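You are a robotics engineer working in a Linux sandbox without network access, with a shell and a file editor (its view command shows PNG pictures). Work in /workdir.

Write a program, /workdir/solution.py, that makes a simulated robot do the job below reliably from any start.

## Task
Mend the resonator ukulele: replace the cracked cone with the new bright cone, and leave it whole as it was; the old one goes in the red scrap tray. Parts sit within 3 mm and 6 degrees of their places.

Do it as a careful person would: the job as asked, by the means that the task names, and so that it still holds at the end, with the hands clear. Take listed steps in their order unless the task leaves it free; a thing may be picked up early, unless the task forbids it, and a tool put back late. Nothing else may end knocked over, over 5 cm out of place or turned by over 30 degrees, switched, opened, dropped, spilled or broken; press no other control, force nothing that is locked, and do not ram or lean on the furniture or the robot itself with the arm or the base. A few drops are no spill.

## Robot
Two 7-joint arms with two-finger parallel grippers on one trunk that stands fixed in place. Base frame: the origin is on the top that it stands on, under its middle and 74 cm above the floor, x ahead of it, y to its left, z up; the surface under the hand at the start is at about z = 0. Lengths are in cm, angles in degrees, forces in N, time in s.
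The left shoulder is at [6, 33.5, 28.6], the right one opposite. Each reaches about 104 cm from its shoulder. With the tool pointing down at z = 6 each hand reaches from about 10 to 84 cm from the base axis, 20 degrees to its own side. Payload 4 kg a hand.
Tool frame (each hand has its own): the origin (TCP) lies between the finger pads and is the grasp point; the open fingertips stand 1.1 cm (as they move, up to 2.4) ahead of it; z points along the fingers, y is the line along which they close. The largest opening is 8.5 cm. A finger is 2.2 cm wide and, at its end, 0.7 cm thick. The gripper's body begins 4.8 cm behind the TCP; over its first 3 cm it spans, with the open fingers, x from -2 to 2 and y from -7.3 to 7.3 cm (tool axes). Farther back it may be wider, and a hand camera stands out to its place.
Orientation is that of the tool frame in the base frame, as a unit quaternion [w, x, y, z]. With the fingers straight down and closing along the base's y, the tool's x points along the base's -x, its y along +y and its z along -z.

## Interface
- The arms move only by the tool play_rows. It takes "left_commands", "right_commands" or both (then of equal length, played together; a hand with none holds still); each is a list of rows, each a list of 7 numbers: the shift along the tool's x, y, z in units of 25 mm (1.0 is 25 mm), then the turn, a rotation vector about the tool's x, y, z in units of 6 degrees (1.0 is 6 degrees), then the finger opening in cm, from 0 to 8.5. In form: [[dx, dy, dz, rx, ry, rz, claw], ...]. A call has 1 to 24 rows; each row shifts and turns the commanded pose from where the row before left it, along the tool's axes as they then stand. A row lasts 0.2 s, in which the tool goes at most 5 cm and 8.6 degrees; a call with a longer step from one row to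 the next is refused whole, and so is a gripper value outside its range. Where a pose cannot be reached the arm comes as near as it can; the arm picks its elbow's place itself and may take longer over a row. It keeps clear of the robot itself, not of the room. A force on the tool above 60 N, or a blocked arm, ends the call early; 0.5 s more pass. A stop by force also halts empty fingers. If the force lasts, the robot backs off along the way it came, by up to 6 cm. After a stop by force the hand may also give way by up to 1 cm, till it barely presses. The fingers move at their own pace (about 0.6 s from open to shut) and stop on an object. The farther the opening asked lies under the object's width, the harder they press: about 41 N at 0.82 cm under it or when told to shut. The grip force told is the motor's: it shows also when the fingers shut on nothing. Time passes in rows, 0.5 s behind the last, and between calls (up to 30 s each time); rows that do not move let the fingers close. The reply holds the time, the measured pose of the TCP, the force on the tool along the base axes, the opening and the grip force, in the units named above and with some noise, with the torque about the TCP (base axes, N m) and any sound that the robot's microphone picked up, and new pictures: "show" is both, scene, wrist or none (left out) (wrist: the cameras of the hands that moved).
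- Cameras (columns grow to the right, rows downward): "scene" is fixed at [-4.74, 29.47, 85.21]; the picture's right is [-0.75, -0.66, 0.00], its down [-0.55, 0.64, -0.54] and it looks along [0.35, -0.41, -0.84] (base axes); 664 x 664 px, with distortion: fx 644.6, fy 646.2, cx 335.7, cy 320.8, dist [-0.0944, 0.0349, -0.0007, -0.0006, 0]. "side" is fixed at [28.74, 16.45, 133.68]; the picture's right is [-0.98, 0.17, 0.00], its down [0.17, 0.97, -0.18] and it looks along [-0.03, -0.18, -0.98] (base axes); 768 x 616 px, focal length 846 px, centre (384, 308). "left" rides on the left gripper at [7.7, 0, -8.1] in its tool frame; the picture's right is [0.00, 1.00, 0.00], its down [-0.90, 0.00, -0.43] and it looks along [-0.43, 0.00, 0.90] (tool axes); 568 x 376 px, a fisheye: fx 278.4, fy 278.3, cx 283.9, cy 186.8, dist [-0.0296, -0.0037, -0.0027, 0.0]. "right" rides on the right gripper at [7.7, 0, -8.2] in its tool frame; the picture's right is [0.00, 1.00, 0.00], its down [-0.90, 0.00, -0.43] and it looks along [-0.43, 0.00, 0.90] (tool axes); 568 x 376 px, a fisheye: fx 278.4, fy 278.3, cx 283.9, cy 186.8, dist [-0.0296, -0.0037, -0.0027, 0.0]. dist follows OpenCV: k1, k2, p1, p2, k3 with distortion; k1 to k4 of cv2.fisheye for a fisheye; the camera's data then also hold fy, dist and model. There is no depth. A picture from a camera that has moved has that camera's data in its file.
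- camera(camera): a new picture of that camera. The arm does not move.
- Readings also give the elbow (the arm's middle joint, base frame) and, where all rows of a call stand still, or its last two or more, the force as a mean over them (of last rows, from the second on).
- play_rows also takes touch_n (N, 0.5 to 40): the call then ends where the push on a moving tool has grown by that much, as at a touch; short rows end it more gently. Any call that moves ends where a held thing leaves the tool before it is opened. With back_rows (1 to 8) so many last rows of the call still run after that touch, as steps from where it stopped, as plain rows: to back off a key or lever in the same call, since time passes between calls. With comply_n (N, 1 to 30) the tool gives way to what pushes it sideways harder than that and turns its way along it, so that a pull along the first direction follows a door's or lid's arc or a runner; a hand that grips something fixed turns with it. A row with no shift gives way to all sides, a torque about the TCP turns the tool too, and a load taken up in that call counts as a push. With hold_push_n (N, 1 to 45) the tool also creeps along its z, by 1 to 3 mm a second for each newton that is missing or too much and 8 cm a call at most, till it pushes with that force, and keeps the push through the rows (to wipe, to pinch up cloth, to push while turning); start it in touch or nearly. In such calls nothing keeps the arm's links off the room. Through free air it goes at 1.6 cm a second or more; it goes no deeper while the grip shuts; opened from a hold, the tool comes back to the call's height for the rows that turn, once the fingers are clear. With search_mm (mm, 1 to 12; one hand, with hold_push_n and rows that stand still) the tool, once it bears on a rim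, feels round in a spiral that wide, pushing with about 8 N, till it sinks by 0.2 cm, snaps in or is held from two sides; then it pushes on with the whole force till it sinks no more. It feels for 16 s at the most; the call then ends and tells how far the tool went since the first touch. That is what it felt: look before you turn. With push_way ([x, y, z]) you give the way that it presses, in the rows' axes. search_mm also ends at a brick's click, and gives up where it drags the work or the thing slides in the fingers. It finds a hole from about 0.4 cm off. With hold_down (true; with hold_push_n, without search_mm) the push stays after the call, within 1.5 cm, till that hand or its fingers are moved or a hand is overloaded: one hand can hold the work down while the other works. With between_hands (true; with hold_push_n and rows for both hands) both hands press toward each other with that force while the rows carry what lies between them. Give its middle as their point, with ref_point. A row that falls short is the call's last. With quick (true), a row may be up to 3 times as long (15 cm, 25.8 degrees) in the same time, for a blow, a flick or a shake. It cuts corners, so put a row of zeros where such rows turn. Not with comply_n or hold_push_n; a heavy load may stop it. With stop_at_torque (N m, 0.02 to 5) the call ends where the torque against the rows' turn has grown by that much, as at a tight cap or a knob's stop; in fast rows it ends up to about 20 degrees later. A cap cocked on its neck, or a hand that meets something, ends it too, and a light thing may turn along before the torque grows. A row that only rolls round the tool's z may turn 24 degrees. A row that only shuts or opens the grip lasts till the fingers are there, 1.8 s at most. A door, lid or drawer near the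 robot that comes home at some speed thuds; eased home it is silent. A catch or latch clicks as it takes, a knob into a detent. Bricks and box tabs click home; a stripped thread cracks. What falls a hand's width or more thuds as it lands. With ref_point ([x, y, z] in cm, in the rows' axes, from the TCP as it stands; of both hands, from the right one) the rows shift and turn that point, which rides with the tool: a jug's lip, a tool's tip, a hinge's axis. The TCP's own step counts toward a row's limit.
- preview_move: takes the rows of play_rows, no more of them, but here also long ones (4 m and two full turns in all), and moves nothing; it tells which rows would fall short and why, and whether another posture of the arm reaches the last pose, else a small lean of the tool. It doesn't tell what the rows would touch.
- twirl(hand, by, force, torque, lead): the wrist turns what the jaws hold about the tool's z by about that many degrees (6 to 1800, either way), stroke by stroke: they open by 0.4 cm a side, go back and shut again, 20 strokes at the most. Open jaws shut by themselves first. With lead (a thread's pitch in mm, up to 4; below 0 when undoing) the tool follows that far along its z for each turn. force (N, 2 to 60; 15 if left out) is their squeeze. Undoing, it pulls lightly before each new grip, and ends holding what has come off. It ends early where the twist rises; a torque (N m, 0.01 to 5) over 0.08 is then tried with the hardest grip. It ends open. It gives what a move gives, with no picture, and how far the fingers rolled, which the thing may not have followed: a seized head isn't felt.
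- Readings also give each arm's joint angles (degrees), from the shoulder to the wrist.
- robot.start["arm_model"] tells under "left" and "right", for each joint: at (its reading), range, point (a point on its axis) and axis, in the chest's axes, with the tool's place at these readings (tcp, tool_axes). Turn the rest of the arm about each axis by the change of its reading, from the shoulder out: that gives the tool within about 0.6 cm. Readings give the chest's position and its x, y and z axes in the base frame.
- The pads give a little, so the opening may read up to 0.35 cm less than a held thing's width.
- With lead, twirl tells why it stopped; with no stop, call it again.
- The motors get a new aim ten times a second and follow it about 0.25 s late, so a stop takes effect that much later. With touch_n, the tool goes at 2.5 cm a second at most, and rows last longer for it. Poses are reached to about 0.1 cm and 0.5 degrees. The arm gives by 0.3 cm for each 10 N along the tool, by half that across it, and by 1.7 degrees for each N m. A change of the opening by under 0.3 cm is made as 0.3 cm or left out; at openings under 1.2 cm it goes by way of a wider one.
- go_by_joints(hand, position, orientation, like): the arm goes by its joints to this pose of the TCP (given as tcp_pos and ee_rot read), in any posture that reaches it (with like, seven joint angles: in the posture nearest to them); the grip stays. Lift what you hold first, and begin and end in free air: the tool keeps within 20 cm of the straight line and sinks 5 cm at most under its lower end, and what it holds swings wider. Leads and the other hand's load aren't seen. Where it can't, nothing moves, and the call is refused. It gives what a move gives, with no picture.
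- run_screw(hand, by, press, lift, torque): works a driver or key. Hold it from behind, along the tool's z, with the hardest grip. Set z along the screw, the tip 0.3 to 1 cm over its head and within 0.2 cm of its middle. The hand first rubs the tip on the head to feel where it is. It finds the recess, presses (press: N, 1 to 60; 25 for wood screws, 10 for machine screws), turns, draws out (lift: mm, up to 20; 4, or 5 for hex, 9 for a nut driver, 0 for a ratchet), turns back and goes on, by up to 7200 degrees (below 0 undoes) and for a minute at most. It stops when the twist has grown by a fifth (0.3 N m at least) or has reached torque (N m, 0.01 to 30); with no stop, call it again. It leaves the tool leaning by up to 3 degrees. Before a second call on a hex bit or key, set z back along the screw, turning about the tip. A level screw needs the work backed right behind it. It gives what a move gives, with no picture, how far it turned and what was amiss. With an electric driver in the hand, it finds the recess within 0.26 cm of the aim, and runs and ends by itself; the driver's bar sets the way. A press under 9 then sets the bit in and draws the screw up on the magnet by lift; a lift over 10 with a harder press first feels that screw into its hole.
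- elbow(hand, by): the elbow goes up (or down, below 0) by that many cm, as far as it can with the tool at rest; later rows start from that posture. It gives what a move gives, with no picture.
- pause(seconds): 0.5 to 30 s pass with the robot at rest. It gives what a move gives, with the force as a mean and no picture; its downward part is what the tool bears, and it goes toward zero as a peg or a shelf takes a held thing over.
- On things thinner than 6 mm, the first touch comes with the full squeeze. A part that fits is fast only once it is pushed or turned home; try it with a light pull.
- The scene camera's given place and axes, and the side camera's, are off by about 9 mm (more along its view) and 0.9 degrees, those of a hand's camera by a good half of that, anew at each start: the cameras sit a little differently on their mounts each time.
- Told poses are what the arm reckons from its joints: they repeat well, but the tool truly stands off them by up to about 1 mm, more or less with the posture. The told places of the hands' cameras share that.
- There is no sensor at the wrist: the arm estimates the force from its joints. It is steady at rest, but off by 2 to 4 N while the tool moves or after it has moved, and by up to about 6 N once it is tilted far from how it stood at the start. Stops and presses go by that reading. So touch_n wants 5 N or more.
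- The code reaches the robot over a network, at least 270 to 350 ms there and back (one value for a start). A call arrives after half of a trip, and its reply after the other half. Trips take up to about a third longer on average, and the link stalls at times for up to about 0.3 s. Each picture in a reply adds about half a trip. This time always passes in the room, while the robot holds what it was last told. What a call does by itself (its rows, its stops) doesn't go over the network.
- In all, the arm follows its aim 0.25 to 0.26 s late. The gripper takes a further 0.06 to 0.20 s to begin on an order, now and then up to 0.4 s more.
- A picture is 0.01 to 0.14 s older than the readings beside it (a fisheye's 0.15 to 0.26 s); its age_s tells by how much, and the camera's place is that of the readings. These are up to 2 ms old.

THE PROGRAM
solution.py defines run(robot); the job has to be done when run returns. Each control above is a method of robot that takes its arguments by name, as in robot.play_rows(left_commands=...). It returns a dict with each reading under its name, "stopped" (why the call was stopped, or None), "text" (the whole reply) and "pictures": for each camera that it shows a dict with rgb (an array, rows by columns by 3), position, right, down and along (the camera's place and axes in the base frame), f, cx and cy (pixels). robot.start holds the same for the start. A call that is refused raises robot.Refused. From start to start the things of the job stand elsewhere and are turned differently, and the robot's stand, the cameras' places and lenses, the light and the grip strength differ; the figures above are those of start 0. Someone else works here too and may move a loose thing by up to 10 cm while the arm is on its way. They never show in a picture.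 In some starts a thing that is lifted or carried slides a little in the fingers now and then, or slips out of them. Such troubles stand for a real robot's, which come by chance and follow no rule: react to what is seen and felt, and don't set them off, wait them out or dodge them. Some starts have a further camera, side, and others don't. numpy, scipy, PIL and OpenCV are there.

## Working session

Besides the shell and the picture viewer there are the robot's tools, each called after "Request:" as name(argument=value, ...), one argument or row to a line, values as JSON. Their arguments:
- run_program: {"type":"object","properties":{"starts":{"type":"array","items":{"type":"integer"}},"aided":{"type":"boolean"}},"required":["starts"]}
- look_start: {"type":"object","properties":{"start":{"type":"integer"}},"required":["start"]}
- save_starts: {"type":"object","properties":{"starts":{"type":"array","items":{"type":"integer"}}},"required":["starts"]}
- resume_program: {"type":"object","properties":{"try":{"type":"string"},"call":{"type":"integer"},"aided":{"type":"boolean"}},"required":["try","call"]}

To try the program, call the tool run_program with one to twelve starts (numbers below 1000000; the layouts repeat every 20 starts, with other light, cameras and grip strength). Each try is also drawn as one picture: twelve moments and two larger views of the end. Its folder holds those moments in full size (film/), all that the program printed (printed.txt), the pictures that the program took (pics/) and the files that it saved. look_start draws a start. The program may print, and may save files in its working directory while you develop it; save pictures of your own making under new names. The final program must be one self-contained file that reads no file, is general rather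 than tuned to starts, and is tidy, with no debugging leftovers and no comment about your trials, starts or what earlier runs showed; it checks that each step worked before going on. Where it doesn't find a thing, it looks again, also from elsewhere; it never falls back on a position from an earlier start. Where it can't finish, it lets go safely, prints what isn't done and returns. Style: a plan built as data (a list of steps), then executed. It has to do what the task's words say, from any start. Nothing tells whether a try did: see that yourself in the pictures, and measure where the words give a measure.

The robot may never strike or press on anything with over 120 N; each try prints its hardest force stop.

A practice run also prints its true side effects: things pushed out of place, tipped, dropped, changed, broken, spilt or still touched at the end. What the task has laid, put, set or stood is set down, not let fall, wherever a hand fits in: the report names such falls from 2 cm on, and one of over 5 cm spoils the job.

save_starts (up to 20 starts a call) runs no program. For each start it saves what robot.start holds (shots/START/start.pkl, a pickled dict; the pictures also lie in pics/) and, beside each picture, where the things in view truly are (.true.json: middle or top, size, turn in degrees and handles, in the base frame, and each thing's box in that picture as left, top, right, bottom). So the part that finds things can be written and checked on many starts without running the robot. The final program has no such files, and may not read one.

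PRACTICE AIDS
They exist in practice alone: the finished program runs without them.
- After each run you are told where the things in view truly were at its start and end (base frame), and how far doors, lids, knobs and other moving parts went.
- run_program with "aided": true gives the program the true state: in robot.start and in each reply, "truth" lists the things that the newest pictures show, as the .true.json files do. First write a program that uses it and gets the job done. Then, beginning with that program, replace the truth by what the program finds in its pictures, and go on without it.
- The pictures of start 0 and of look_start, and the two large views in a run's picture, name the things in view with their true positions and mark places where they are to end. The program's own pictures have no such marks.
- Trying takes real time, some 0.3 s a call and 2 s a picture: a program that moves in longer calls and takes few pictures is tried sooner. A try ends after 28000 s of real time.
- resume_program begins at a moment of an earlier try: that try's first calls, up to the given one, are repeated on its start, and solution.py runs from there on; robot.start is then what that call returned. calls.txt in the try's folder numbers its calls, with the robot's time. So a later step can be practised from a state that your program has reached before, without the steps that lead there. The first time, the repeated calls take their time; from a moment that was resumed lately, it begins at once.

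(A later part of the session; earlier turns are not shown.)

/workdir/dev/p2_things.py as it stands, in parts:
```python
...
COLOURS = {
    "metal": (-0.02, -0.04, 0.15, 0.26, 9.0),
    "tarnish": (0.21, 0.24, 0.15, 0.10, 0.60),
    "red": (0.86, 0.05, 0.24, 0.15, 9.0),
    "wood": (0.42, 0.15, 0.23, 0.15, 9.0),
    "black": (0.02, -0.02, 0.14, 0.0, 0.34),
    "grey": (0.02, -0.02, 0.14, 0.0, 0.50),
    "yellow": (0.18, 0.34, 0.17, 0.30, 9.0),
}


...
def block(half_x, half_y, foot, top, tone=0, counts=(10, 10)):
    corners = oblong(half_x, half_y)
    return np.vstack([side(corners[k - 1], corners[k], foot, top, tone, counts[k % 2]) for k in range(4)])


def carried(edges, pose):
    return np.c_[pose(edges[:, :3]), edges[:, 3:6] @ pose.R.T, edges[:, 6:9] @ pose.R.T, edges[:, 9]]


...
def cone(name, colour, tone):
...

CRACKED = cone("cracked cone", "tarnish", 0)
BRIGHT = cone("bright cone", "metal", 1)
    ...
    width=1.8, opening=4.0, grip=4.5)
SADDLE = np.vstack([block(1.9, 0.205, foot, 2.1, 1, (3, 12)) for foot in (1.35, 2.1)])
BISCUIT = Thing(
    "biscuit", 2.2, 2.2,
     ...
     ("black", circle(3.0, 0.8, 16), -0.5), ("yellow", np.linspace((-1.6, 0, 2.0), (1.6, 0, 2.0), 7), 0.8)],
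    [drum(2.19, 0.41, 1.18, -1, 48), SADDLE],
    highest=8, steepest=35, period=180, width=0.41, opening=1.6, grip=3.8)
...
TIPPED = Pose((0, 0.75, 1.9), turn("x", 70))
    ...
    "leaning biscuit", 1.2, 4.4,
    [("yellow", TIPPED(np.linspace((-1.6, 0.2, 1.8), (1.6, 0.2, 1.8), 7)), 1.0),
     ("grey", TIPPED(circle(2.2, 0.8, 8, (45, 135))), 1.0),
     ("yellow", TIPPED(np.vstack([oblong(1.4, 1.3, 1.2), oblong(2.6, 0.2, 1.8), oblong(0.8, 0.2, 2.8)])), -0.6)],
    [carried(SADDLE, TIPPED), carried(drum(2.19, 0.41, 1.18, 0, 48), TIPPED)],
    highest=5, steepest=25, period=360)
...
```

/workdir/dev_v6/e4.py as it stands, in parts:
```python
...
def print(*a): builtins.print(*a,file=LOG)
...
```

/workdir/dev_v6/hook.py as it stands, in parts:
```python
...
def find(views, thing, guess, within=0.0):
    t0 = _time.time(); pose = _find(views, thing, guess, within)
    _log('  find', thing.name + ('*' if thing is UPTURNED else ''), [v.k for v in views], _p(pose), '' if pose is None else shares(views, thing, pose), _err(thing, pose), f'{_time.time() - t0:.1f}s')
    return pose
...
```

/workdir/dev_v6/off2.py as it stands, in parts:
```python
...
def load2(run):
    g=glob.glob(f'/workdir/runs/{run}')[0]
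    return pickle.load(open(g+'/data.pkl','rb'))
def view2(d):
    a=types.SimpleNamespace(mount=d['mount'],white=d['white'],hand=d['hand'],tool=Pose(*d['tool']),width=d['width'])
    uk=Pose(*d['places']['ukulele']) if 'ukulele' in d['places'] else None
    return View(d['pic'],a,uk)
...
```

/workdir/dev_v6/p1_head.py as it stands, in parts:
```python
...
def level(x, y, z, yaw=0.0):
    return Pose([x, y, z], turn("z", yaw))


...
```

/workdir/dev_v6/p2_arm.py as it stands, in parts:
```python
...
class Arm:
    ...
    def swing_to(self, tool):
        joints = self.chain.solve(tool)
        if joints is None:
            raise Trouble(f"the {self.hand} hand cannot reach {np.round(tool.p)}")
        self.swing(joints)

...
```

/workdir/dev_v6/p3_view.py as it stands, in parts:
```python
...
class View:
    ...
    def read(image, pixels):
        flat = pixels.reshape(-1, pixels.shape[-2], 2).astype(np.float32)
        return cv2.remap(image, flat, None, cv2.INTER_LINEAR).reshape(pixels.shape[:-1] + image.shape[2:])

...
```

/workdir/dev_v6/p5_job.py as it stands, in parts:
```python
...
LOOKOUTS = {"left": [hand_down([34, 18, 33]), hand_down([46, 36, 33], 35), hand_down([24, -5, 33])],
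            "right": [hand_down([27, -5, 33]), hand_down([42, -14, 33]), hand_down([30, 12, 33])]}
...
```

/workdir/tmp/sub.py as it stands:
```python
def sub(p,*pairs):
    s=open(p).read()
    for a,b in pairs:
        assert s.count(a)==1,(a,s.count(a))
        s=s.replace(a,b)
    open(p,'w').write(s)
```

```bash
cd /workdir && cat dev/p5_job.py
```

```text
# -------------------------------------------------------------------------------------- job

# High places from which the hands overlook the top; each arm comes and goes by its first one.
LOOKOUTS = {"left": [hand_down([34, 18, 33]), hand_down([46, 36, 33], 35), hand_down([24, -5, 33])],
            "right": [hand_down([27, -5, 33]), hand_down([42, -14, 33]), hand_down([30, 12, 33])]}
# Views of the seated cover plate for the left camera, as x, y, z and yaw; the right one's are mirrored.
CALIBRATION = [(0, 0, 14.6, 0), (-2, -7, 9.6, 0), (-5, 4, 11.6, 45), (0, -1, 9.1, 90)]
HOVER = 8.0
TOUCH = 6.0
LEANS = (0, -15, 15, -30, 30, 45)        # of the hand against a part; above 0 the camera comes over it
# Where an upturned biscuit changes hands, and the pose of the hand that takes it, in its own frame.
MEETING = (38.0, 5.0, 42.0)
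FAR_SIDE = level(0, 0, UPTURNED.height - fingertip(UPTURNED.width), 180)
# Shut fingertips on the edge of the ukulele's top, with the hand leaning outward.
STEADYING = (hand_down([10.0, 0, BODY_TOP + 0.1], 180) * Pose([0, 0, 0], turn("y", -20))).backed(2.4)

Transfer = namedtuple("Transfer", "cost arm hold goal")


def holds(part, lean):
    """The ways to hold a part from above with the hand at this lean, as its poses in the tool frame."""
    tips = (part.grip - 2.4 + (0.0 if part.by_rim else 1.1 * abs(np.sin(np.radians(lean))))) * UP
    return [Pose(tips, turn("z", yaw) @ turn("y", 180 + lean)).backed(2.4).inverse()
            for yaw in range(0, 360, part.period or 15)]


def reaches(arm, tool):
    """Whether the arm gets to the pose and can back off from it. A hand tilted far swings the elbow out."""
    return tool.tilt > 140 and all(arm.chain.solve(tool.backed(by)) is not None for by in (0.0, HOVER))


class Job:
    """The steps of the repair. Only one arm at a time is out over the top."""

    def __init__(self, robot):
        self.bench = Bench()
        self.places = self.bench.places
        self.arms = [Arm(robot, hand, self.bench) for hand in HANDS]
        self.arm = None

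    # ------------------------------------------------------------------------ getting about

    def idle_arm(self):
        return next(arm for arm in self.arms if arm is not self.arm)

    def go(self, arm, tool):
        if arm is not self.arm:
            self.withdraw()
            arm.swing_to(LOOKOUTS[arm.hand][0])
            self.arm = arm
        if not arm.aim.near(tool, 0.05):
            arm.move(*self.bench.way(arm, tool), tool)

    def withdraw(self):
        if self.arm:
            self.go(self.arm, LOOKOUTS[self.arm.hand][0])
            self.arm.swing(REST_JOINTS)
            self.arm = None

    def strains(self, arm, tools, part=None):
        """How awkward each tool pose is: crowded, leaning, far round on the wrist or barely in reach."""
        p, R = np.array([tool.p for tool in tools]), np.array([tool.R for tool in tools])
        points = p[:, None] + hand_points(part.opening if part else arm.opening) @ R.transpose(0, 2, 1)
        wrist = p - WRIST * R[:, :, 2]
        roll = arm.chain.side * (hand_yaw(R) - arm.chain.bearing(wrist)) % 360
        lean = np.degrees(np.arccos(np.clip(-R[:, 2, 2], -1, 1)))
        outward = flat_length(p - arm.chain.shoulder) - flat_length(wrist - arm.chain.shoulder)
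        return (self.bench.crowding(points, part) + lean / 10 + np.maximum(np.abs(outward) - 8, 0) / 3
                + np.abs(roll - 50) / 90 + 0.2 * np.maximum(20 - roll, 0)
                + np.maximum(3 - arm.chain.spare_reach(wrist), 0) ** 2 / 2 + 3.0 * (arm is not self.arm))

    def over(self, point, arms):
        """The arm and the pose from which it best looks down on a point."""
        tools = [hand_down(point + (dx, dy, 14.0), yaw) for yaw in range(0, 360, 15)
                 for dx, dy in ((0, 0), (-5, 0), (5, 0), (0, -5), (0, 5))]
        options = [(cost + flat_length(tool.p - point) / 3, arm, tool)
                   for arm in arms for cost, tool in zip(self.strains(arm, tools), tools)]
        for _, arm, tool in sorted(options, key=lambda option: option[0])[:60]:
            if arm.chain.solve(tool) is not None:
                return arm, tool
        raise Trouble(f"no hand gets over {np.round(point)}")

    # ------------------------------------------------------------------------------ looking

    def look_twice(self, arm, tool):
        """Views from beside the pose and from the pose itself, which together tell heights well."""
        sides = [tool.shifted(by * tool.R[:, 1]) for by in (-5.0, 5.0)]
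        sides = [sides[k] for k in np.argsort(self.strains(arm, sides)) if arm.chain.solve(sides[k]) is not None]
        views = []
        for pose in sides[:1] + [tool]:
            self.go(arm, pose)
            views.append(arm.look())
        return views

    def spot(self, thing, views, within=15.0):
        """Note the thing's place if the views show it."""
        pose = find(views, thing, self.places[thing], within)
        if pose is not None:
            self.places[thing] = pose
        return pose is not None

    def sighting(self, thing, views, guess, within):
        """The form and the pose in which the views show a thing on open ground, or None for both."""
        for form in BISCUIT_FORMS if thing in BISCUIT_FORMS else [thing]:
            pose = find(views, form, guess, within)
            if pose is not None and self.bench.room(pose.p[None]) > 2.0:
                return form, pose
        return None, None

    def search(self, thing):
        """Look for a thing that is not where it was, from round that place and from the lookouts."""
        last, arms = self.places[thing], sorted(self.arms, key=lambda arm: arm is not self.arm)
        arm, tool = self.over(last.p, arms)
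        posts = [(arm, tool.backed(HOVER) if reaches(arm, tool) else tool)]
        posts += [(arm, tool) for arm in arms for tool in LOOKOUTS[arm.hand]]
        for arm, tool in posts:
            self.go(arm, tool)
            arm.jaws(8.5)
            form, pose = self.sighting(thing, self.look_twice(arm, tool), last, 25.0 + flat_length(tool.p - last.p))
            if form:
                form, pose = self.sighting(thing, self.look_twice(*self.over(pose.p, self.arms)), pose, 10.0)
            if form:
                del self.places[thing]
                self.places[form] = pose
                if form is not thing:
                    raise Trouble("the biscuit has tumbled over")
                return
        raise Trouble(f"the {thing.name} is nowhere to be seen")

    def inspect(self, thing, arm):
        """Measure a thing from above; returns the views."""
        for _ in range(2):
            views = self.look_twice(*self.over(self.places[thing].p + WELL_FLOOR * UP * (thing is UKULELE), [arm]))
            if self.spot(thing, views):
                return views
            self.search(thing)
        raise Trouble(f"the {thing.name} is not seen clearly")

    def check_grip(self):
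        """See how the held part sits in the fingers now; of the biscuit they hide too much for that."""
        arm, part = self.arm, self.arm.holding
        if part in BISCUIT_FORMS:
            return
        views = [arm.look()]
        for pitch, slide in product((0, -10, 10), (0.0, 0.7, 1.4)):
            guess = arm.tool * Pose([0, 0, 0], turn("y", pitch)) * arm.hold
            pose = fit(views, part, guess.shifted(-slide * UP), 12.0)
            if shares(views, part, pose)[0] > 0.65:
                arm.hold = arm.tool.inverse() * pose
                return

    # ----------------------------------------------------------------------------- handling

    def endings(self, arm, part, hold, goals):
        """The goals, best first, with the strain of setting the part down there added to their costs."""
        tool = hold.inverse()
        costs = self.strains(arm, [goal * tool for _, goal in goals], part) + [cost for cost, _ in goals]
        return [(costs[k], goals[k][1]) for k in np.argsort(costs)]

    def choose(self, part, goals, failures=()):
        """The arm, the hold and the goal that make the easiest transfer; approaches that failed come last."""
        options, pose = [], self.places[part]
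        for arm, lean in product(self.arms, LEANS):
            ways = holds(part, lean)
            tools = [pose * hold.inverse() for hold in ways]
            repeats = [sum(tool.backed(HOVER).gap(failed)[0] < 1.0 for failed in failures) for tool in tools]
            costs = self.strains(arm, tools, part) + (0.0 if part.by_rim else abs(lean) / 6) + 15.0 * np.array(repeats)
            for k in np.argsort(costs)[:6]:
                ends = self.endings(arm, part, ways[k], goals)
                options += [Transfer(costs[k] + cost, arm, ways[k], goal) for cost, goal in ends[:5]]
        for option in sorted(options, key=lambda option: option.cost):
            if all(reaches(option.arm, end * option.hold.inverse()) for end in (pose, option.goal)):
                return option
        raise Trouble(f"no hand can take the {part.name} where it has to go")

    def take(self, part, goals):
        """Close in on the part, looking again on the way, and lift it; returns the goal chosen for it."""
        failures = []
        for _ in range(7):
            _, arm, hold, goal = self.choose(part, goals(), failures)
            planned = self.places[part]
            self.go(arm, (planned * hold.inverse()).backed(HOVER))
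            arm.jaws(part.opening)
            views = self.look_twice(arm, arm.aim)
            if not self.spot(part, views):
                failures.append(arm.aim)
                self.search(part)
            elif self.places[part].near(planned, 2.0):
                approach = (self.places[part] * hold.inverse()).backed(HOVER)
                if self.close_in(part, hold, views):
                    self.lift()
                    return goal
                failures.append(approach)
                arm.jaws(part.opening)
                arm.move(arm.aim.backed(HOVER), step=1.5)
        raise Trouble(f"the {part.name} could not be gripped")

    def close_in(self, part, hold, views):
        """Lower the jaws round the part and grip it, unless a last look shows that it has moved."""
        arm, seen = self.arm, self.places[part]
        if arm.move((seen * hold.inverse()).backed(2.5), step=1.5, touch=12.0):
            return False
        views = views + [arm.look()]
        if not self.spot(part, views[-1:]) or flat_length(self.places[part].p - seen.p) > 0.4:
            return False
        pose = self.places[part] = find(views, part, seen) or seen
        arm.move((pose * hold.inverse()).backed(2.0))
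        arm.move(pose * hold.inverse(), step=0.5, touch=8.0)
        return arm.grip(part, pose)

    def lift(self):
        """Ease the gripped part free; one that lies under the neck is drawn out sideways first."""
        arm, part, ukulele = self.arm, self.arm.holding, self.places[UKULELE]
        local = ukulele.inverse() * self.places[part]
        under = local(part_points(part))
        if ((off_neck(under) < 0.5) & (off_body(under) > 0) & (under[:, 2] < 2.0)).any():
            away = unit(from_neck(local.p)) * (part.radius + 2.0 - off_neck(local.p))
            arm.move(arm.aim.shifted(0.3 * UP), arm.aim.shifted(0.3 * UP + ukulele.R @ away), step=0.8)
        arm.move(arm.aim.shifted(1.2 * UP), step=0.4)
        if part is COVER and self.bench.latched:
            arm.move(arm.aim.shifted(-1.2 * UP), step=0.4)
            self.pull_free()
        self.check_grip()

    def pull_free(self):
        """Pull the gripped plate out of its catch while the other hand holds the ukulele down by its edge."""
        arm, helper = self.arm, self.idle_arm()
        yaws = helper.chain.side * np.array([45, 70, 110, 135])
        tools = [self.places[UKULELE].spun(yaw) * STEADYING for yaw in yaws]
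        tools = [tools[k] for k in np.argsort(self.strains(helper, tools)) if reaches(helper, tools[k])]
        try:
            if tools:
                helper.jaws(0.0)
                helper.swing_to(tools[0].backed(HOVER))
                helper.move(tools[0].shifted(1.5 * UP), step=1.5)
                helper.move(tools[0].shifted(-0.5 * UP), step=0.2, touch=TOUCH)
                helper.push(30.0, hold_down=True)
                foot = arm.tool.p[2]
                for _ in range(5):
                    arm.rise(0.35)
                    self.bench.latched &= arm.tool.p[2] < foot + 1.4
                    if not self.bench.latched:
                        return
                arm.rise(-1.75)
            self.release()
            raise Trouble("the cover plate does not come loose")
        finally:
            if helper.aim.p[2] < 12.0:
                helper.rise(2.5)
                helper.move(helper.aim.backed(HOVER), step=1.5)
            helper.swing(REST_JOINTS)
            helper.jaws(8.5)

    def line_up(self, pose):
        """Bring the held part to the pose from above, minding how it sits in the fingers."""
        arm = self.arm
        for _ in range(3):
            self.check_grip()
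            tool = pose * arm.hold.inverse()
            if arm.aim.near(tool, 0.4):
                break
            arm.move(tool.at_height(max(tool.p[2], arm.aim.p[2])))
            if arm.move(tool, step=0.5, touch=8.0):
                arm.move(arm.aim.shifted(UP))
        arm.move(tool, step=0.5, touch=8.0)

    def lower(self, goal, sink):
        """Lower the held part onto the goal; returns how far above it the part came to rest."""
        arm = self.arm
        self.line_up(goal.shifted((sink + 1.0) * UP))
        touched = arm.move(goal.shifted(-0.8 * UP) * arm.hold.inverse(), step=0.2, touch=TOUCH)
        return (arm.tool * arm.hold).p[2] - goal.p[2] if touched else np.inf

    def put(self, goal, sink=0.0):
        """Set the held part down at the goal; where it stays on the rim of a seat, try closely round that."""
        arm, part, heights = self.arm, self.arm.holding, {}
        arm.move(*self.bench.way(arm, goal * arm.hold.inverse()), step=2.0)
        for place in [goal] + [goal.shifted(by) for by in circle(0.22, 0, 6) if sink]:
            heights[place] = self.lower(place, sink)
            if heights[place] < (0.3 if sink else 0.9):
                return self.release()
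            arm.move(arm.aim.shifted(UP), step=0.5)
        # A part that has slid down in the fingers unseen seems to rest high even in its place.
        lowest = min(heights, key=heights.get)
        if heights[lowest] > 0.9 or self.lower(lowest, sink) > 0.9:
            raise Trouble(f"the {part.name} does not go down into its place")
        self.release()

    def release(self):
        arm, part = self.arm, self.arm.holding
        arm.holding, self.places[part] = None, arm.tool * arm.hold
        arm.move(arm.aim.shifted(0.1 * UP))
        arm.jaws(max(part.opening, arm.held_width + 2.0))
        arm.move(arm.aim.backed(HOVER), step=1.5)

    def free_hand(self):
        """Set down what is still held, close by if there is room, and back off."""
        arm = self.arm
        if arm and arm.holding:
            try:
                goals = self.endings(arm, arm.holding, arm.hold, self.parking(arm.holding))
                self.put(next(goal for _, goal in goals if reaches(arm, goal * arm.hold.inverse())))
            except (Trouble, StopIteration):
                if arm.holding:
                    arm.move(arm.aim.at_height(2.0), step=0.3, touch=TOUCH)
                    self.release()
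        if arm and arm.aim.p[2] < 16.0:
            arm.move(arm.aim.at_height(16.0), step=1.5)

    def topple(self):
        """Sweep the shut fingertips across the top of the leaning biscuit, so that it lies down on its saddle."""
        pose = self.places[LEANING]
        ends = [pose((0, y, LEANING.height - 1.3)) + fingertip(0.0) * UP for y in (3.0, -2.5)]
        sweeps = [[hand_down(end, pose.yaw + yaw) for end in ends] for yaw in range(0, 360, 90)]
        options = [(arm, sweep) for arm, sweep in product(self.arms, sweeps) if reaches(arm, sweep[0])]
        if not options:
            raise Trouble("no hand gets to the leaning biscuit")
        arm, (start, end) = min(options, key=lambda option: self.strains(*option, LEANING).sum())
        self.go(arm, start.backed(HOVER))
        arm.jaws(0.0)
        arm.move(start, step=0.8, touch=TOUCH)
        arm.move(end.at_height(arm.aim.p[2]), step=0.3, touch=TOUCH)
        arm.move(arm.aim.backed(HOVER), step=1.5)
        self.places[UPTURNED] = self.places.pop(LEANING).shifted(pose.R @ (0, -1.5, 0))

    def turn_over(self):
        """Pass the upturned biscuit to the other hand, which takes its rim from the far side with crossed jaws."""
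        self.take(UPTURNED, lambda: [(0.0, self.places[UPTURNED])])
        giver, taker = self.arm, self.idle_arm()
        hold = Pose(giver.hold.p, tilt_onto(-giver.hold.R[:, 2]) @ turn("y", 180))
        pose = Pose(MEETING, turn("x", -90 * giver.chain.side))
        offers = [pose.spun(angle) * hold.inverse() for angle in (90, -90)]
        tools = {giver: max(offers, key=lambda tool: round(tool.backed(WRIST).p[2])), taker: pose * FAR_SIDE}
        self.go(giver, LOOKOUTS[giver.hand][0])
        try:
            giver.swing_to(tools[giver])
            taker.jaws(UPTURNED.width + 2.0)
            taker.swing_to(tools[taker].backed(5.0))
            taker.move(tools[taker], step=0.8)
            if not taker.grip(UPTURNED, pose * Pose(BISCUIT.height * UP, turn("x", 180))):
                raise Trouble("the biscuit did not change hands")
            self.arm, giver.holding, taker.holding = taker, None, BISCUIT
            self.places[BISCUIT] = self.places.pop(UPTURNED)
        finally:
            empty = self.idle_arm()
            if empty.aim.near(tools[empty], 5.0):
                empty.jaws(UPTURNED.width + 2.0)
                empty.move(tools[empty].backed(5.0), step=1.5)
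            empty.swing(REST_JOINTS)
            self.arm.swing_to(LOOKOUTS[self.arm.hand][0])

    # -------------------------------------------------------------------------------- goals

    def spins(self, part, pose):
        """The pose at every yaw, costing more the farther the part has to be turned."""
        return [(abs(spin) / 90, level(*pose, self.places[part].yaw + spin)) for spin in range(-180, 180, 15)]

    def parking(self, part):
        """Places to set a part aside. The biscuit stays on the ukulele: falling off its edge, it would roll."""
        ukulele = self.places[UKULELE]
        if part is BISCUIT and off_body(ukulele.inverse()(self.places[part].p)) < 0:
            return self.spins(part, ukulele(FRETBOARD))
        spots = self.bench.spots(part, [arm.chain for arm in self.arms])
        if not spots:
            raise Trouble(f"there is no room to set the {part.name} down")
        return [(cost + more, goal) for cost, place in spots for more, goal in self.spins(part, place)[::2]]

    def seat_of(self, part):
        """Where a part belongs. The biscuit's play in the cone makes up for some of the cone's in the well."""
        ukulele = self.places[UKULELE]
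        middle = (ukulele.p + 2 * self.places[BRIGHT].p) / 3 if part is BISCUIT else ukulele.p
        return level(*middle[:2], SEATS[part].height, ukulele.yaw)

    def seats(self, part):
        """The part's seat as it was and, at a cost, turned in the ways that look the same."""
        return [(abs(spin) / 10, self.seat_of(part).spun(spin)) for spin in range(-180, 180, part.period or 15)]

    def seated(self, part, views):
        if not self.spot(part, views):
            return False
        off = self.seat_of(part).inverse() * self.places[part]
        turned = abs(wrap(off.yaw, part.period)) if part.period else 0.0
        return max(flat_length(off.p), abs(off.p[2]), part.radius * np.radians(off.tilt)) < 0.28 and turned < 4.0

    # -------------------------------------------------------------------------------- steps

    def clear_view(self):
        for arm in self.arms:
            x, y, z = arm.aim.p
            arm.move(Pose([x, np.clip(y, -30, 30), z], arm.aim.R))
        self.arms[0].swing(REST_JOINTS)

    def adjust_cameras(self):
        for arm in self.arms[::-1]:
            for tool in LOOKOUTS[arm.hand]:
                self.go(arm, tool)
                cover = find([arm.look()], COVER, self.places.get(COVER, level(*tool.p[:2], 0.0)), 60.0)
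                if cover is not None:
                    break
            else:
                raise Trouble("the cover plate is nowhere to be seen")
            cover, views = level(*cover.p[:2], SEATS[COVER].height, cover.yaw), []
            for x, y, z, yaw in CALIBRATION:
                self.go(arm, hand_down(cover.p + (x, y * arm.chain.side, z), yaw * arm.chain.side))
                views.append(arm.look())
            self.places[COVER] = calibrate(views, cover)

    def survey(self):
        arm, cover, views = self.arms[0], self.places[COVER], []
        for tool in LOOKOUTS[arm.hand]:
            self.go(arm, tool)
            views.append(arm.look())
        found = [find(views, WHOLE_UKULELE, cover.at_height(0.0).spun(angle)) for angle in (0, 180)]
        found = [pose for pose in found if pose is not None]
        if not found:
            raise Trouble("the ukulele's neck is not seen")
        ukulele = self.places[UKULELE] = max(found, key=lambda pose: shares(views, WHOLE_UKULELE, pose).mean())
        for part in (COVER, BISCUIT, CRACKED):
            self.places[part] = ukulele.at_height(SEATS[part].height)
        for view in views:
            view.ukulele = ukulele
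        for thing in (TRAY, BRIGHT):
            self.places[thing] = ukulele
            if not any(self.spot(thing, views[:k + 1], 60.0) for k in range(len(views))[::-1]):
                self.search(thing)
        self.bench.chart(views)

    def set_aside(self, part):
        goal = self.take(part, lambda: self.parking(part))
        self.put(goal)
        if not self.spot(part, [self.arm.look()]) or not self.places[part].near(goal, 2.0):
            raise Trouble(f"the {part.name} does not lie where it was put")

    def scrap(self, part):
        def goals():
            return self.spins(part, self.places[TRAY].p + TRAY_FLOOR * UP)

        self.inspect(TRAY, self.choose(part, goals()).arm)
        self.put(self.take(part, goals))
        views = self.inspect(TRAY, self.arm)
        off = self.spot(part, views) and self.places[TRAY].inverse() * self.places[part]
        if not off or np.abs(off.p - TRAY_FLOOR * UP).max() > 1.3 or off.tilt > 5:
            raise Trouble(f"the {part.name} does not lie flat in the tray")

    def seat(self, part):
        if flat_length(self.places[part].p - self.places[UKULELE].p) < WELL_RADIUS + part.radius + 1.0:
            self.set_aside(part)
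        base = SEATS[part].base
        views = self.inspect(UKULELE, self.choose(part, self.seats(part)).arm)
        if base and not self.seated(base, views):
            raise Unseated(base)
        self.put(self.take(part, lambda: self.seats(part)), SEATS[part].sink)
        if not self.seated(part, self.look_twice(self.arm, self.arm.aim)):
            raise Trouble(f"the {part.name} does not sit in its place")

    def press_home(self, part):
        """Push on the middle of the strap with shut fingers until the plate snaps in."""
        arm, pose = self.arm, self.places[part]
        tools = [pose * hand_down([0, 0, part.height + fingertip(0.0)], yaw) for yaw in (0, 180)]
        tool = tools[np.argmin(self.strains(arm, tools, part))]
        self.go(arm, tool.backed(4.0))
        arm.jaws(0.0)
        arm.move(tool.backed(0.8), step=1.0)
        for force in (22.0, 30.0):
            if not self.bench.latched:
                arm.move(tool.backed(-0.5), step=0.2, touch=TOUCH)
                arm.push(force)
                arm.rise(2.5)
        arm.move(tool.backed(HOVER), step=1.5)
        arm.jaws(part.opening)
        if not self.seated(part, self.look_twice(arm, arm.aim)) or not self.bench.latched:
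            raise Unseated(part)

    def recover(self):
        self.free_hand()
        if LEANING in self.places:
            self.topple()
        if UPTURNED in self.places:
            self.turn_over()
            self.free_hand()


# ------------------------------------------------------------------------------------- plan

Step = namedtuple("Step", "words action things")

PLAN = [
    Step("clear the view", Job.clear_view, ()),
    Step("adjust the hand cameras on the cover plate", Job.adjust_cameras, ()),
    Step("find the things and the free room", Job.survey, ()),
    Step("lift off the cover plate", Job.set_aside, (COVER,)),
    Step("lift off the biscuit", Job.set_aside, (BISCUIT,)),
    Step("lay the cracked cone in the red tray", Job.scrap, (CRACKED,)),
    Step("set the bright cone in the well", Job.seat, (BRIGHT,)),
    Step("set the biscuit on the cone", Job.seat, (BISCUIT,)),
    Step("put the cover plate back", Job.seat, (COVER,)),
    Step("press the cover plate home", Job.press_home, (COVER,)),
    Step("take the hands away", Job.withdraw, ()),
]
RECOVER = Step("recover from the setback", Job.recover, ())
MOST_SETBACKS = 6                       # for any one step


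def run(robot):
    job, todo, setbacks = Job(robot), list(PLAN), Counter()
    while todo and MOST_SETBACKS not in setbacks.values():
        step = todo[0]
        try:
            step.action(job, *step.things)
            print("done:", todo.pop(0).words)
        except Trouble as trouble:
            setbacks[step] += 1
            print(f"setback ({step.words}): {trouble}")
            if isinstance(trouble, Unseated):
                todo.insert(0, next(s for s in PLAN if s.action is Job.seat and s.things == (trouble.part,)))
            if step is not RECOVER:
                todo.insert(0, RECOVER)
    if todo:
        try:
            job.free_hand()
            job.withdraw()
        except Trouble as trouble:
            print("the hands could not be cleared:", trouble)
        print("not done:", "; ".join(step.words for step in todo))
```

```bash
cd /workdir && cat tmp/sub.py && cat tmp/b10.py && cat tmp/b8.py && cat tmp/b9.py && cat dev/hook.py && ls runs | tail -30
```

```text
def sub(p,*pairs):
    s=open(p).read()
    for a,b in pairs:
        assert s.count(a)==1,(a,s.count(a))
        s=s.replace(a,b)
    open(p,'w').write(s)
exec(open('/workdir/dev/off2.py').read())
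D=load2('046_start302');ims=[]
ks=[k for k,d in enumerate(D) if 127<=d['n']<=185]
g=level(34.8,-2.75,4.0,0)
for k in ks[::2]:
    vs=[view2(D[k]),view2(D[k+1])];p=fit(vs,LEANING,g)
    print(k,vs[1].tool.p,p.p,round(p.tilt),shares(vs,LEANING,p),vs[1].read(vs[1].rgb,vs[1].project(p(LEANING.patches[0][1]))[None])[0].mean(0),vs[1].read(vs[1].rgb,vs[1].project(p(LEANING.patches[1][1]))[None])[0].mean(0))
    if k in ks[:6]:
        v=vs[1];im=cv2.resize(np.clip(v.raw,0,255).astype(np.uint8)[...,::-1],None,fx=3,fy=3,interpolation=cv2.INTER_CUBIC)
        ims.append(crop(v,draw(v,LEANING,p,im,3),p.p+2*UP,3,55))
sheet(ims,3)
exec(open('/workdir/dev/off2.py').read())
D=load2('041_start200')
g=level(39.8,1.5,5.3,0)
for k in range(4,30,2):
    vs=[view2(D[k]),view2(D[k+1])];t0=time.time();t=D[k+1]['truth']['bridge biscuit']
    b=find(vs,BISCUIT,g,15.);p=find(vs,LEANING,g,15.)
    print(k,vs[1].tool.p,b and round(b.tilt),None if p is None else ((p*TIPPED)([0,0,1.1])-t['centre'],round((p*TIPPED).tilt),round(p.yaw),shares(vs,LEANING,p)),'%.1f'%(time.time()-t0))
import sys
exec(open('/workdir/dev/off2.py').read())
from collections import Counter
res=Counter()
for run in sys.argv[1:]:
    D=load2(run);rooms=pickle.load(open(f'/workdir/runs/{run}/state.pkl','rb'))['rooms']
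    for k in range(10,min(len(D)-1,62),3):
        a,b=D[k],D[k+1]
        if a['hand']!=b['hand'] or a['holding'] or b['holding'] or 'ukulele' not in a['places']: continue
        vs=[view2(a),view2(b)];t=b['truth'].get('bridge biscuit')
        if t is None: continue
        guess=level(*(vs[-1].tool.p[:2]+(3,3)),0)
        p=find(vs,LEANING,guess,30.);res[p is None]+=1
        if p is not None: print(run,k,p.p,round(p.tilt),t['centre'],t['tilt'],shares(vs,LEANING,p),'room',rooms[min(int(p.p[0]+10.5),99),int(p.p[1]+70.5)],'upright found',find(vs,BISCUIT,guess,30.) is not None)
print(res)


# ======================= development logging (not part of the final program) =======================
import pickle as _pickle, time as _time, traceback as _tb
np.set_printoptions(precision=2, suppress=True, linewidth=200)
_LOG = open('log.txt', 'w', buffering=1); _DATA = []; _T = {}; _S = dict(n=0, t=0)
def _log(*a): print(f"[{_S['n']:3d} {_S['t']:6.1f}]", *a, file=_LOG)
_NAME = {'leaning biscuit': 'bridge biscuit', 'upturned biscuit': 'bridge biscuit', 'cover plate': 'cover plate', 'biscuit': 'bridge biscuit', 'cracked cone': 'cracked cone', 'bright cone': 'bright cone', 'red tray': 'red scrap tray', 'ukulele': 'resonator ukulele'}
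def _err(thing, pose):
    t = _T.get(_NAME[thing.name])
    if t is None or pose is None: return ''
    c = pose([0, 19, 3.5] if thing.name == 'ukulele' else [0, 0, thing.height / 2])
    return f"err {c - t['centre']} true tilt {t['tilt']} yaw {wrap(t['yaw'] + 90):.0f}"
def _p(pose): return None if pose is None else f"{pose.p} tilt {pose.tilt:.1f} yaw {pose.yaw:.1f}"
_call = Arm.call
def _call2(self, control, **kw):
    _S['n'] += 1
    try: return _call(self, control, **kw)
    finally:
        r = self.reply; _S['t'] = r['t']
        for t in r.get('truth', []):
            if 'centre' in t: _T[t['name']] = t
        extra = [l[:110] for l in r['text'].split('\n') if not l.startswith(('left', 'right', 'chest', 't:', 'taken', 'stops so far')) and 'changed by as much' not in l]
        if abs(r[self.hand + '_elbow'][1]) > 37.5 and _S['n'] > 4: _log('   ELBOW', self.hand, r[self.hand + '_elbow'], self.tool.p, round(180 - self.tool.tilt))
        if extra: _log('   text', control, extra, self.tool.p)
Arm.call = _call2
_look = Arm.look
def _look2(self):
    r = self.robot.camera(camera=self.hand); _S['n'] += 1
    for t in r.get('truth', []):
        if 'centre' in t: _T[t['name']] = t
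    v = View(r['pictures'][self.hand], self, self.bench.places.get(UKULELE)); v.k = len(_DATA)
    _DATA.append(dict(n=_S['n'], hand=self.hand, pic=r['pictures'][self.hand], tool=(self.tool.p, self.tool.R), width=self.width, mount=self.mount, white=self.white,
                      truth=dict(_T), places={t.name: (p.p, p.R) for t, p in self.bench.places.items()}, holding=self.holding and self.holding.name))
    return v
Arm.look = _look2
_find = find
def find(views, thing, guess, within=0.0):
    t0 = _time.time(); pose = _find(views, thing, guess, within)
    _log('  find', thing.name + ('*' if thing is UPTURNED else ''), [v.k for v in views], _p(pose), '' if pose is None else shares(views, thing, pose), _err(thing, pose), f'{_time.time() - t0:.1f}s')
    return pose
def _wrap(name, after=None):
    f = getattr(Job, name)
    def g(self, *a, **kw):
        if after is None: _log(name.upper(), *[x.name for x in a if isinstance(x, Thing)])
        t0 = _time.time()
        try: out = f(self, *a, **kw)
        except Trouble as e: _log('  !!', name, e); raise
        if after: after(self, a, out, _time.time() - t0)
        return out
    setattr(Job, name, g)
    for k, s in enumerate(PLAN):
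        if s.action is f: PLAN[k] = s._replace(action=g)
for _n in 'adjust_cameras survey set_aside scrap seat press_home take put search free_hand topple turn_over pull_free'.split(): _wrap(_n)
_wrap('choose', lambda j, a, o, dt: _log('  choose', o.arm.hand, f'cost {o.cost:.1f} yaw {hand_yaw((j.places[a[0]] * o.hold.inverse()).R):.0f} lean {180 - o.hold.tilt:.0f} ->', _p(o.goal), f'{dt:.1f}s'))
_wrap('check_grip', lambda j, a, o, dt: _log('  grip', len(_DATA) - 1, j.arm.hold.p, f'tilt {180 - j.arm.hold.tilt:.1f} w {j.arm.width}', _err(j.arm.holding, j.arm.tool * j.arm.hold)))
_wrap('seated', lambda j, a, o, dt: _log('  seated', a[0].name, o, _p(j.seat_of(a[0]).inverse() * j.places[a[0]])))
_push = Arm.push
def _push2(self, f, **kw):
    p = self.tool.p; _push(self, f, **kw); _log('  feel' if 'search_mm' in kw else '  push', f, self.tool.p - p, self.reply[self.hand + '_contact_force'])
Arm.push = _push2
_release = Job.release
def _release2(self):
    _log('  release', _p(self.arm.tool * self.arm.hold), _err(self.arm.holding, self.arm.tool * self.arm.hold)); _release(self)
Job.release = _release2
_init = Job.__init__
def _init2(self, robot):
    _init(self, robot); _S['job'] = self
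Job.__init__ = _init2
_run = run
def run(robot):
    global print
    real = print
    def quiet(*a, **kw):
        if 'file' in kw: return real(*a, **kw)
        _log('PRINT', *a)
        if a[0] != 'done:' and _S.setdefault('said', 0) < 6: real(*[str(x)[:130] for x in a]); _S['said'] += 1
    print = quiet
    try: _run(robot)
    except Exception: real(_tb.format_exc()); _log(_tb.format_exc())
    _pickle.dump(_DATA, open('data.pkl', 'wb'))
    _pickle.dump(dict(start={k: v for k, v in robot.start.items() if k != 'pictures'}, rooms=_S['job'].bench.rooms, allcams={a.hand: (a.mount, a.white) for a in _S['job'].arms}), open('state.pkl', 'wb'))
_rise = Arm.rise
def _rise2(self, by):
    _rise(self, by); _log('  rise', self.hand, by, self.tool.p, self.reply[self.hand + '_contact_force'], self.bench.latched)
Arm.rise = _rise2
_wrap('lower', lambda j, a, o, dt: _log('  lower', a[0].p, f'{o:.2f}', 'HIGH' if o > 0.3 else ''))
_grip = Arm.grip
def _grip2(self, part, pose):
    at = pose.inverse()(self.tool.p); ok = _grip(self, part, pose)
    if not ok: _log('  GRIP FAILED width', self.width, 'tcp in part', at, 'force', self.reply[self.hand + '_contact_force'])
    return ok
Arm.grip = _grip2
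031_start200
032_start200
033_start200
034_start200
035_start200
036_start129
036_start141
036_start203
036_start211
037_start300
037_start301
037_start302
037_start303
037_start304
037_start305
037_start306
037_start307
037_start308
037_start309
037_start310
037_start311
038_start200
039_start200
040_start200
041_start200
042_start200
043_start200
044_start306
045_start306
046_start302
```

```bash
cd /workdir && cat tmp/an.py && cat dev/off2.py && cat tmp/drops.sh && cat dev/mkresume.py
```

```text
import re,sys,glob,numpy as np
for d in sorted(glob.glob('runs/'+sys.argv[1])):
    out=[];on=False
    for l in open(d+'/log.txt'):
        l=re.sub(r' +',' ',l.strip());keep=False
        if 'done: adjust the hand' in l: on=True
        m=re.search(r'err \[([^]]*)\]',l)
        if m and on:
            e=np.abs(np.array(m.group(1).split(),float));keep=e[:2].max()>(.45 if 'tray' in l else .22) or e[2]>.33
        if re.search(r'HIGH|SEARCH|PULL_FREE|TURN_OVER|PRINT setback|not done|False|Traceback|thud|stops so far|limit',l) and 'rise' not in l: keep=True
        if 'None' in l and 'ukulele' not in l: keep=True
        if 'left the tool' in l: keep=True;l=l[:14]+' LEFT TOOL '+l[-22:]
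        if keep: out.append(re.sub(r'\[[\d. ]{14,}\] err','err',l)[:150])
    if out: print('==',d[5:]);print('\n'.join(out[:int(sys.argv[2]) if len(sys.argv)>2 else 10]))
exec(open('/workdir/dev/off.py').read())
def load2(run):
    g=glob.glob(f'/workdir/runs/{run}')[0]
    return pickle.load(open(g+'/data.pkl','rb'))
def view2(d):
    a=types.SimpleNamespace(mount=d['mount'],white=d['white'],hand=d['hand'],tool=Pose(*d['tool']),width=d['width'])
    uk=Pose(*d['places']['ukulele']) if 'ukulele' in d['places'] else None
    return View(d['pic'],a,uk)
def crop(v,im,p,s,half=60):
    u=((v.project(np.array(p))+.5)*s).astype(int);h=half*s
    im=cv2.copyMakeBorder(im,h,h,h,h,cv2.BORDER_CONSTANT)
    return im[u[1]:u[1]+2*h,u[0]:u[0]+2*h]
def sheet(ims,cols,name='/workdir/tmp/a.png'):
    h=max(i.shape[0] for i in ims);w=max(i.shape[1] for i in ims)
    rows=-(-len(ims)//cols);S=np.zeros((rows*h,cols*w,3),np.uint8)
    for k,i in enumerate(ims): S[k//cols*h:k//cols*h+i.shape[0],k%cols*w:k%cols*w+i.shape[1]]=i
    cv2.imwrite(name,S)
#!/bin/bash
# drops.sh RUN CALL 'specs'
cd /workdir; python3 dev/mkresume.py $1 $2 "job.bench.latched=False" 0:1 >/dev/null
echo "_SPECS = $3" >> solution.py; cat dev/drops.py >> solution.py; python3 -m py_compile solution.py && echo built
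"""mkresume.py RUN CALL 'python lines run on job' FIRST_STEP -> builds solution.py that resumes there"""
import sys,pickle,os,subprocess,numpy as np,base64,zlib
run,call,setup,first=sys.argv[1],int(sys.argv[2]),sys.argv[3],sys.argv[4]
d='/workdir/runs/'+run;D=pickle.load(open(d+'/data.pkl','rb'))
if os.path.exists(d+'/state.pkl'): S=pickle.load(open(d+'/state.pkl','rb'))
else:
    s=pickle.load(open(f'/workdir/shots/{run.split("start")[1]}/start.pkl','rb'));S=dict(start={k:v for k,v in s.items() if k!='pictures'},rooms=None)
import glob
for g in sorted(glob.glob('/workdir/runs/*_start'+run.split('start')[1]+'/state.pkl')):
    o=pickle.load(open(g,'rb'))['start']
    if o['t']==0: S['start']=o
assert S['start']['t']==0
if 'arm_model' not in S['start']: raise SystemExit('no model')
last=min(D,key=lambda x:abs(x['n']-call))
S['places']=last['places'];S['cams']={x['hand']:(x['mount'],x['white']) for x in D if x['hand']!=last['hand']}
S['cams'][last['hand']]=(last['mount'],last['white']);S['hand']=last['hand']
S['cams']=S.get('allcams',S['cams'])
if not all(m.any() for m,w in S['cams'].values()): print('UNCALIBRATED CAMERA',file=sys.stderr)
blob=base64.b64encode(zlib.compress(pickle.dumps(S))).decode()
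open('/workdir/dev/_resume.py','w').write(f'''
import base64 as _b64, zlib as _z, types as _ty
_ST = _pickle.loads(_z.decompress(_b64.b64decode("{blob}")))
def _init3(job, robot):
    _init2(job, _ty.SimpleNamespace(start=_ST['start']))
    r = robot.pause(seconds=0.5)
    for a in job.arms:
        a.robot, a.reply = robot, r; a.aim = a.tool; a.opening = round(min(a.width, 8.5), 1); a.mount, a.white = _ST['cams'][a.hand]
        if a.hand == _ST['hand']: job.arm = a
    for t in (COVER, BISCUIT, LEANING, UPTURNED, CRACKED, BRIGHT, TRAY, UKULELE):
        if t.name in _ST['places']: job.places[t] = Pose(*_ST['places'][t.name])
    if _ST['rooms'] is not None: job.bench.rooms = _ST['rooms']
    robot.start.update({{k: v for k, v in _ST['start'].items() if k == 'arm_model'}})
    arm = job.arm; P = job.places
'''+''.join('    '+l+'\n' for l in setup.split('\n'))+f'''Job.__init__ = _init3
PLAN[:] = PLAN[{first}]
''')
subprocess.run(['/workdir/build.sh','hook.py','_resume.py'])
```

```bash
cd /workdir && python3 - <<'E'
exec(open('tmp/sub.py').read())
sub('dev/p5_job.py',('''        arm = self.arm
        if arm and arm.holding:
            try:
''','''        arm = self.arm
        if arm and arm.aim.tilt < 135:
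            arm.swing_to(LOOKOUTS[arm.hand][0])
        if arm and arm.holding:
            try:
'''))
E
cat dev/off.py | head -30
cat > tmp/b11.py <<'E'
import sys
exec(open('/workdir/dev/off2.py').read())
def test(tag):
    out=[]
    for run,g,sel in (('046_start302',level(34.8,-2.75,4.0,0),lambda D:[k for k,d in enumerate(D) if 127<=d['n']<=185][::2]),('041_start200',level(39.8,1.5,5.3,0),lambda D:range(4,30,2))):
        D=load2(run);r=''
        for k in sel(D):
            vs=[view2(D[k]),view2(D[k+1])];t=D[k+1]['truth']['bridge biscuit']
            p=find(vs,LEANING,level(*g.p[:2]+(2,1),5.0,20),15.)
            r+='-' if p is None else 'Y' if np.linalg.norm((p*TIPPED)([0,0,1.1])-t['centre'])<0.6 else 'X'
        out.append(r)
    print(tag,out,flush=True)
test('base')
L0=LEANING
COLOURS['beige']=(0.15,0.25,0.19,0.30,9.0)
LEANING=replace(L0,patches=[('beige',)+L0.patches[0][1:],L0.patches[1],('beige',)+L0.patches[2][1:]]);test('beige')
COLOURS['beige']=(0.15,0.25,0.17,0.30,9.0)
test('beige .17')
S0=SADDLE.copy();S0[:,9]=0
LEANING=replace(LEANING,outlines=[carried(S0,TIPPED),L0.outlines[1]]);test('beige tone0')
E
time python3 tmp/b11.py
```

```text
import sys,pickle,glob,types,time
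sys.path.insert(0,'/workdir/dev')
from mont import mont
from functools import cached_property
from scipy.optimize import least_squares
PARTS=['p1_head.py','p2_things.py','p3_view.py']
for f in PARTS: exec(open('/workdir/dev/'+f).read())
np.set_printoptions(precision=2,suppress=True,linewidth=170)
def load(run):
    D=pickle.load(open(run+'/data.pkl','rb'))
    arms={h:types.SimpleNamespace(mount=np.zeros(6),white=None,hand=h) for h in HANDS}
    for d in D: d['arm']=arms[d['hand']]
    return D,arms
def view(d,uk=None):
    a=d['arm'];a.tool=Pose(*d['tool']);a.width=d['width']
    return View(d['pic'],a,uk)
HALF={'cover plate':1.95,'bridge biscuit':1.1,'cracked cone':1.55,'bright cone':1.55,'red scrap tray':1.0}
def true(d,name):
    t=d['truth'][name];c=np.array(t['centre'])
    if name=='resonator ukulele':
        R=turn('z',t['yaw']+90);return Pose([*(c-R@[0,19,0])[:2],0],R)
    z=c[2]-HALF[name]
    for k in (0,.4,3.4,5.4,6.1):
        if abs(z-k)<.06:z=k
    return level(c[0],c[1],z,t['yaw']+90)
RUNS=sorted(glob.glob('/workdir/runs/008_start*'))
def circ(r,z,n=40,a0=0,a1=360):
    a=np.radians(np.linspace(a0,a1,n,endpoint=False));return np.c_[r*np.cos(a),r*np.sin(a),np.full(n,z)]
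def calibrated(run):
    mounts=pickle.load(open('/workdir/tmp/mounts.pkl','rb'));D,arms=load(run)
base ['--XX----YY', 'YYYY-YYYYYYYY']
beige ['-YYXY---YY', 'YYXY-YYYYYYYY']
beige .17 ['YXXYY---YY', 'YYXY-YYYYYYYY']
beige tone0 ['YYYYY---YY', 'YYYY-YYYYYYYY']
real	2m56.012s
user	2m54.686s
sys	0m0.319s
```

```bash
cd /workdir && (python3 tmp/b9.py 037_start300 037_start301 037_start303 037_start305 037_start307 > tmp/b9_old.txt 2>&1 &) ; sleep 5; python3 - <<'E'
exec(open('tmp/sub.py').read())
sub('dev/p2_things.py',
('''    "yellow": (0.18, 0.34, 0.17, 0.30, 9.0),
''','''    "yellow": (0.18, 0.34, 0.17, 0.30, 9.0),
    "beige": (0.15, 0.25, 0.17, 0.30, 9.0),
'''),
('''SADDLE = np.vstack([block(1.9, 0.205, foot, 2.1, 1, (3, 12)) for foot in (1.35, 2.1)])
''',''),
('''CRACKED = cone("cracked cone"''','''def saddle(tone):
    return np.vstack([block(1.9, 0.205, foot, 2.1, tone, (3, 12)) for foot in (1.35, 2.1)])


CRACKED = cone("cracked cone"'''),
('48), SADDLE]','48), saddle(1)]'),
('carried(SADDLE, TIPPED)','carried(saddle(0), TIPPED)'),
('[("yellow", TIPPED(np.linspace','[("beige", TIPPED(np.linspace'),
('("yellow", TIPPED(np.vstack','("beige", TIPPED(np.vstack'))
E
time python3 tmp/b9.py 037_start300 037_start301 037_start303 037_start305 037_start307; sleep 10; echo OLD; cat tmp/b9_old.txt
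```

```text
037_start300 34 [37.76 16.8   2.72] 26 [39.8, 9.0, 7.6] 0 [0.86 0.42 0.7  0.58 0.89] room 15.0 upright found True
037_start300 49 [40.22 -3.42  4.61] 0 [39.7, -4.4, 7.2] 0 [0.49 0.4  0.94 0.86 0.93] room 13.0 upright found True
037_start301 46 [40.07  3.17  5.27] 20 [39.7, 4.1, 7.6] 0 [0.52 0.37 0.76 0.88 0.93] room 12.165525060596439 upright found True
037_start301 49 [ 39.47 -10.48   5.53] 0 [39.7, -9.4, 7.2] 0 [0.38 0.13 0.96 0.99 0.94] room 13.92838827718412 upright found True
037_start301 52 [ 39.95 -10.55   5.44] 0 [39.7, -9.4, 7.2] 0 [0.45 0.2  0.46 0.88 0.88] room 12.649110640673518 upright found True
037_start303 13 [39.44 21.45  2.27] 0 [39.8, -4.5, 7.2] 0 [0.5  0.67 0.5  0.76 0.81] room 15.132745950421556 upright found False
037_start303 19 [41.24 -5.33  2.9 ] 25 [39.8, -4.5, 7.2] 0 [0.53 0.42 0.81 0.83 0.85] room 12.165525060596439 upright found True
037_start303 46 [40.21  7.97  5.49] 23 [39.9, 8.9, 7.6] 0 [0.54 0.45 0.78 0.88 0.92] room 13.0 upright found True
037_start303 49 [38.86 -3.3   5.49] 24 [39.9, -2.8, 7.6] 0 [0.52 0.37 0.92 0.99 0.9 ] room 14.0 upright found True
037_start303 52 [40.24 -3.94  5.05] 0 [39.9, -2.8, 7.6] 0 [0.5  0.37 0.93 0.92 0.89] room 13.038404810405298 upright found True
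037_start303 58 [39.88 10.5   5.2 ] 17 [39.8, 9.1, 7.6] 0 [0.51 0.53 0.82 0.95 0.91] room 13.0 upright found True
037_start303 61 [40.   -5.64  5.76] 0 [39.8, -4.5, 7.2] 0 [0.53 0.2  0.63 0.99 0.99] room 13.038404810405298 upright found True
037_start305 19 [40.67 -4.41  2.92] 10 [39.8, -4.5, 7.2] 0 [0.63 0.46 0.81 0.88 0.67] room 12.165525060596439 upright found True
037_start305 22 [38.47 17.74  2.03] 0 [39.8, 9.0, 7.6] 0 [0.89 0.24 0.5  0.69 0.9 ] room 15.0 upright found False
037_start305 46 [38.55  8.02  5.51] 21 [39.8, 9.0, 7.6] 0 [0.46 0.44 0.98 0.82 0.89] room 14.0 upright found True
037_start305 49 [40.4  -3.39  4.33] 0 [39.8, -4.5, 7.2] 0 [0.44 0.29 0.97 0.95 0.92] room 13.038404810405298 upright found True
037_start307 13 [38.53 16.09  2.53] 0 [39.8, -4.5, 7.2] 0 [0.14 0.54 0.75 0.63 0.89] room 14.7648230602334 upright found False
037_start307 25 [37.44 15.37  3.49] 18 [39.9, 8.9, 7.6] 0 [0.88 0.54 0.64 0.75 0.8 ] room 16.15549442140351 upright found True
037_start307 49 [40.25 -3.47  4.11] 0 [39.7, -4.6, 7.2] 0 [0.5  0.39 0.73 0.95 0.92] room 13.0 upright found True
037_start307 61 [46.98 10.48  0.44] 10 [39.7, -4.6, 7.2] 0 [0.81 0.91 0.5  0.5  0.8 ] room 5.0990195135927845 upright found False
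Counter({True: 37, False: 20})
OLD
037_start300 19 [40.76 -4.61  3.34] 13 [39.8, -4.4, 7.2] 0 [0.47 0.56 0.88 0.88 0.72] room 12.041594578792296 upright found True
037_start301 19 [40.8  -9.27  4.19] 20 [39.7, -9.5, 7.2] 0 [0.53 0.5  0.88 0.8  0.83] room 12.041594578792296 upright found True
037_start301 43 [39.5   3.65  5.62] 12 [39.7, 4.1, 7.6] 0 [0.57 0.39 0.84 0.96 1.  ] room 12.041594578792296 upright found True
037_start301 52 [40.16 -8.12  4.98] 11 [39.7, -9.4, 7.2] 0 [0.53 0.4  0.82 0.87 0.92] room 13.0 upright found True
037_start303 19 [41.04 -4.31  2.91] 16 [39.8, -4.5, 7.2] 0 [0.55 0.46 0.88 0.88 0.86] room 12.041594578792296 upright found True
037_start303 49 [39.73 -3.95  6.06] 0 [39.9, -2.8, 7.6] 0 [0.5  0.22 0.99 1.   1.  ] room 13.038404810405298 upright found True
037_start303 52 [41.93 -4.33  4.22] 25 [39.9, -2.8, 7.6] 0 [0.52 0.42 0.98 0.95 0.97] room 11.045361017187261 upright found True
037_start303 58 [40.21 10.56  5.37] 21 [39.8, 9.1, 7.6] 0 [0.54 0.42 0.86 0.92 0.98] room 13.0 upright found True
037_start305 19 [40.6  -4.65  3.87] 12 [39.8, -4.5, 7.2] 0 [0.55 0.5  0.88 0.8  0.84] room 12.165525060596439 upright found True
037_start305 25 [40.71 15.07  2.19] 13 [39.8, 9.0, 7.6] 0 [0.81 0.76 0.5  0.66 0.76] room 12.0 upright found True
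037_start305 49 [39.59 -5.55  5.69] 0 [39.8, -4.5, 7.2] 0 [0.51 0.12 0.98 0.96 0.98] room 13.038404810405298 upright found True
037_start307 19 [41.11 -4.17  2.57] 15 [39.7, -4.5, 7.2] 0 [0.53 0.44 0.88 0.88 0.81] room 12.041594578792296 upright found True
Counter({True: 45, False: 12})
real	2m16.980s
user	2m15.486s
sys	0m0.170s
```

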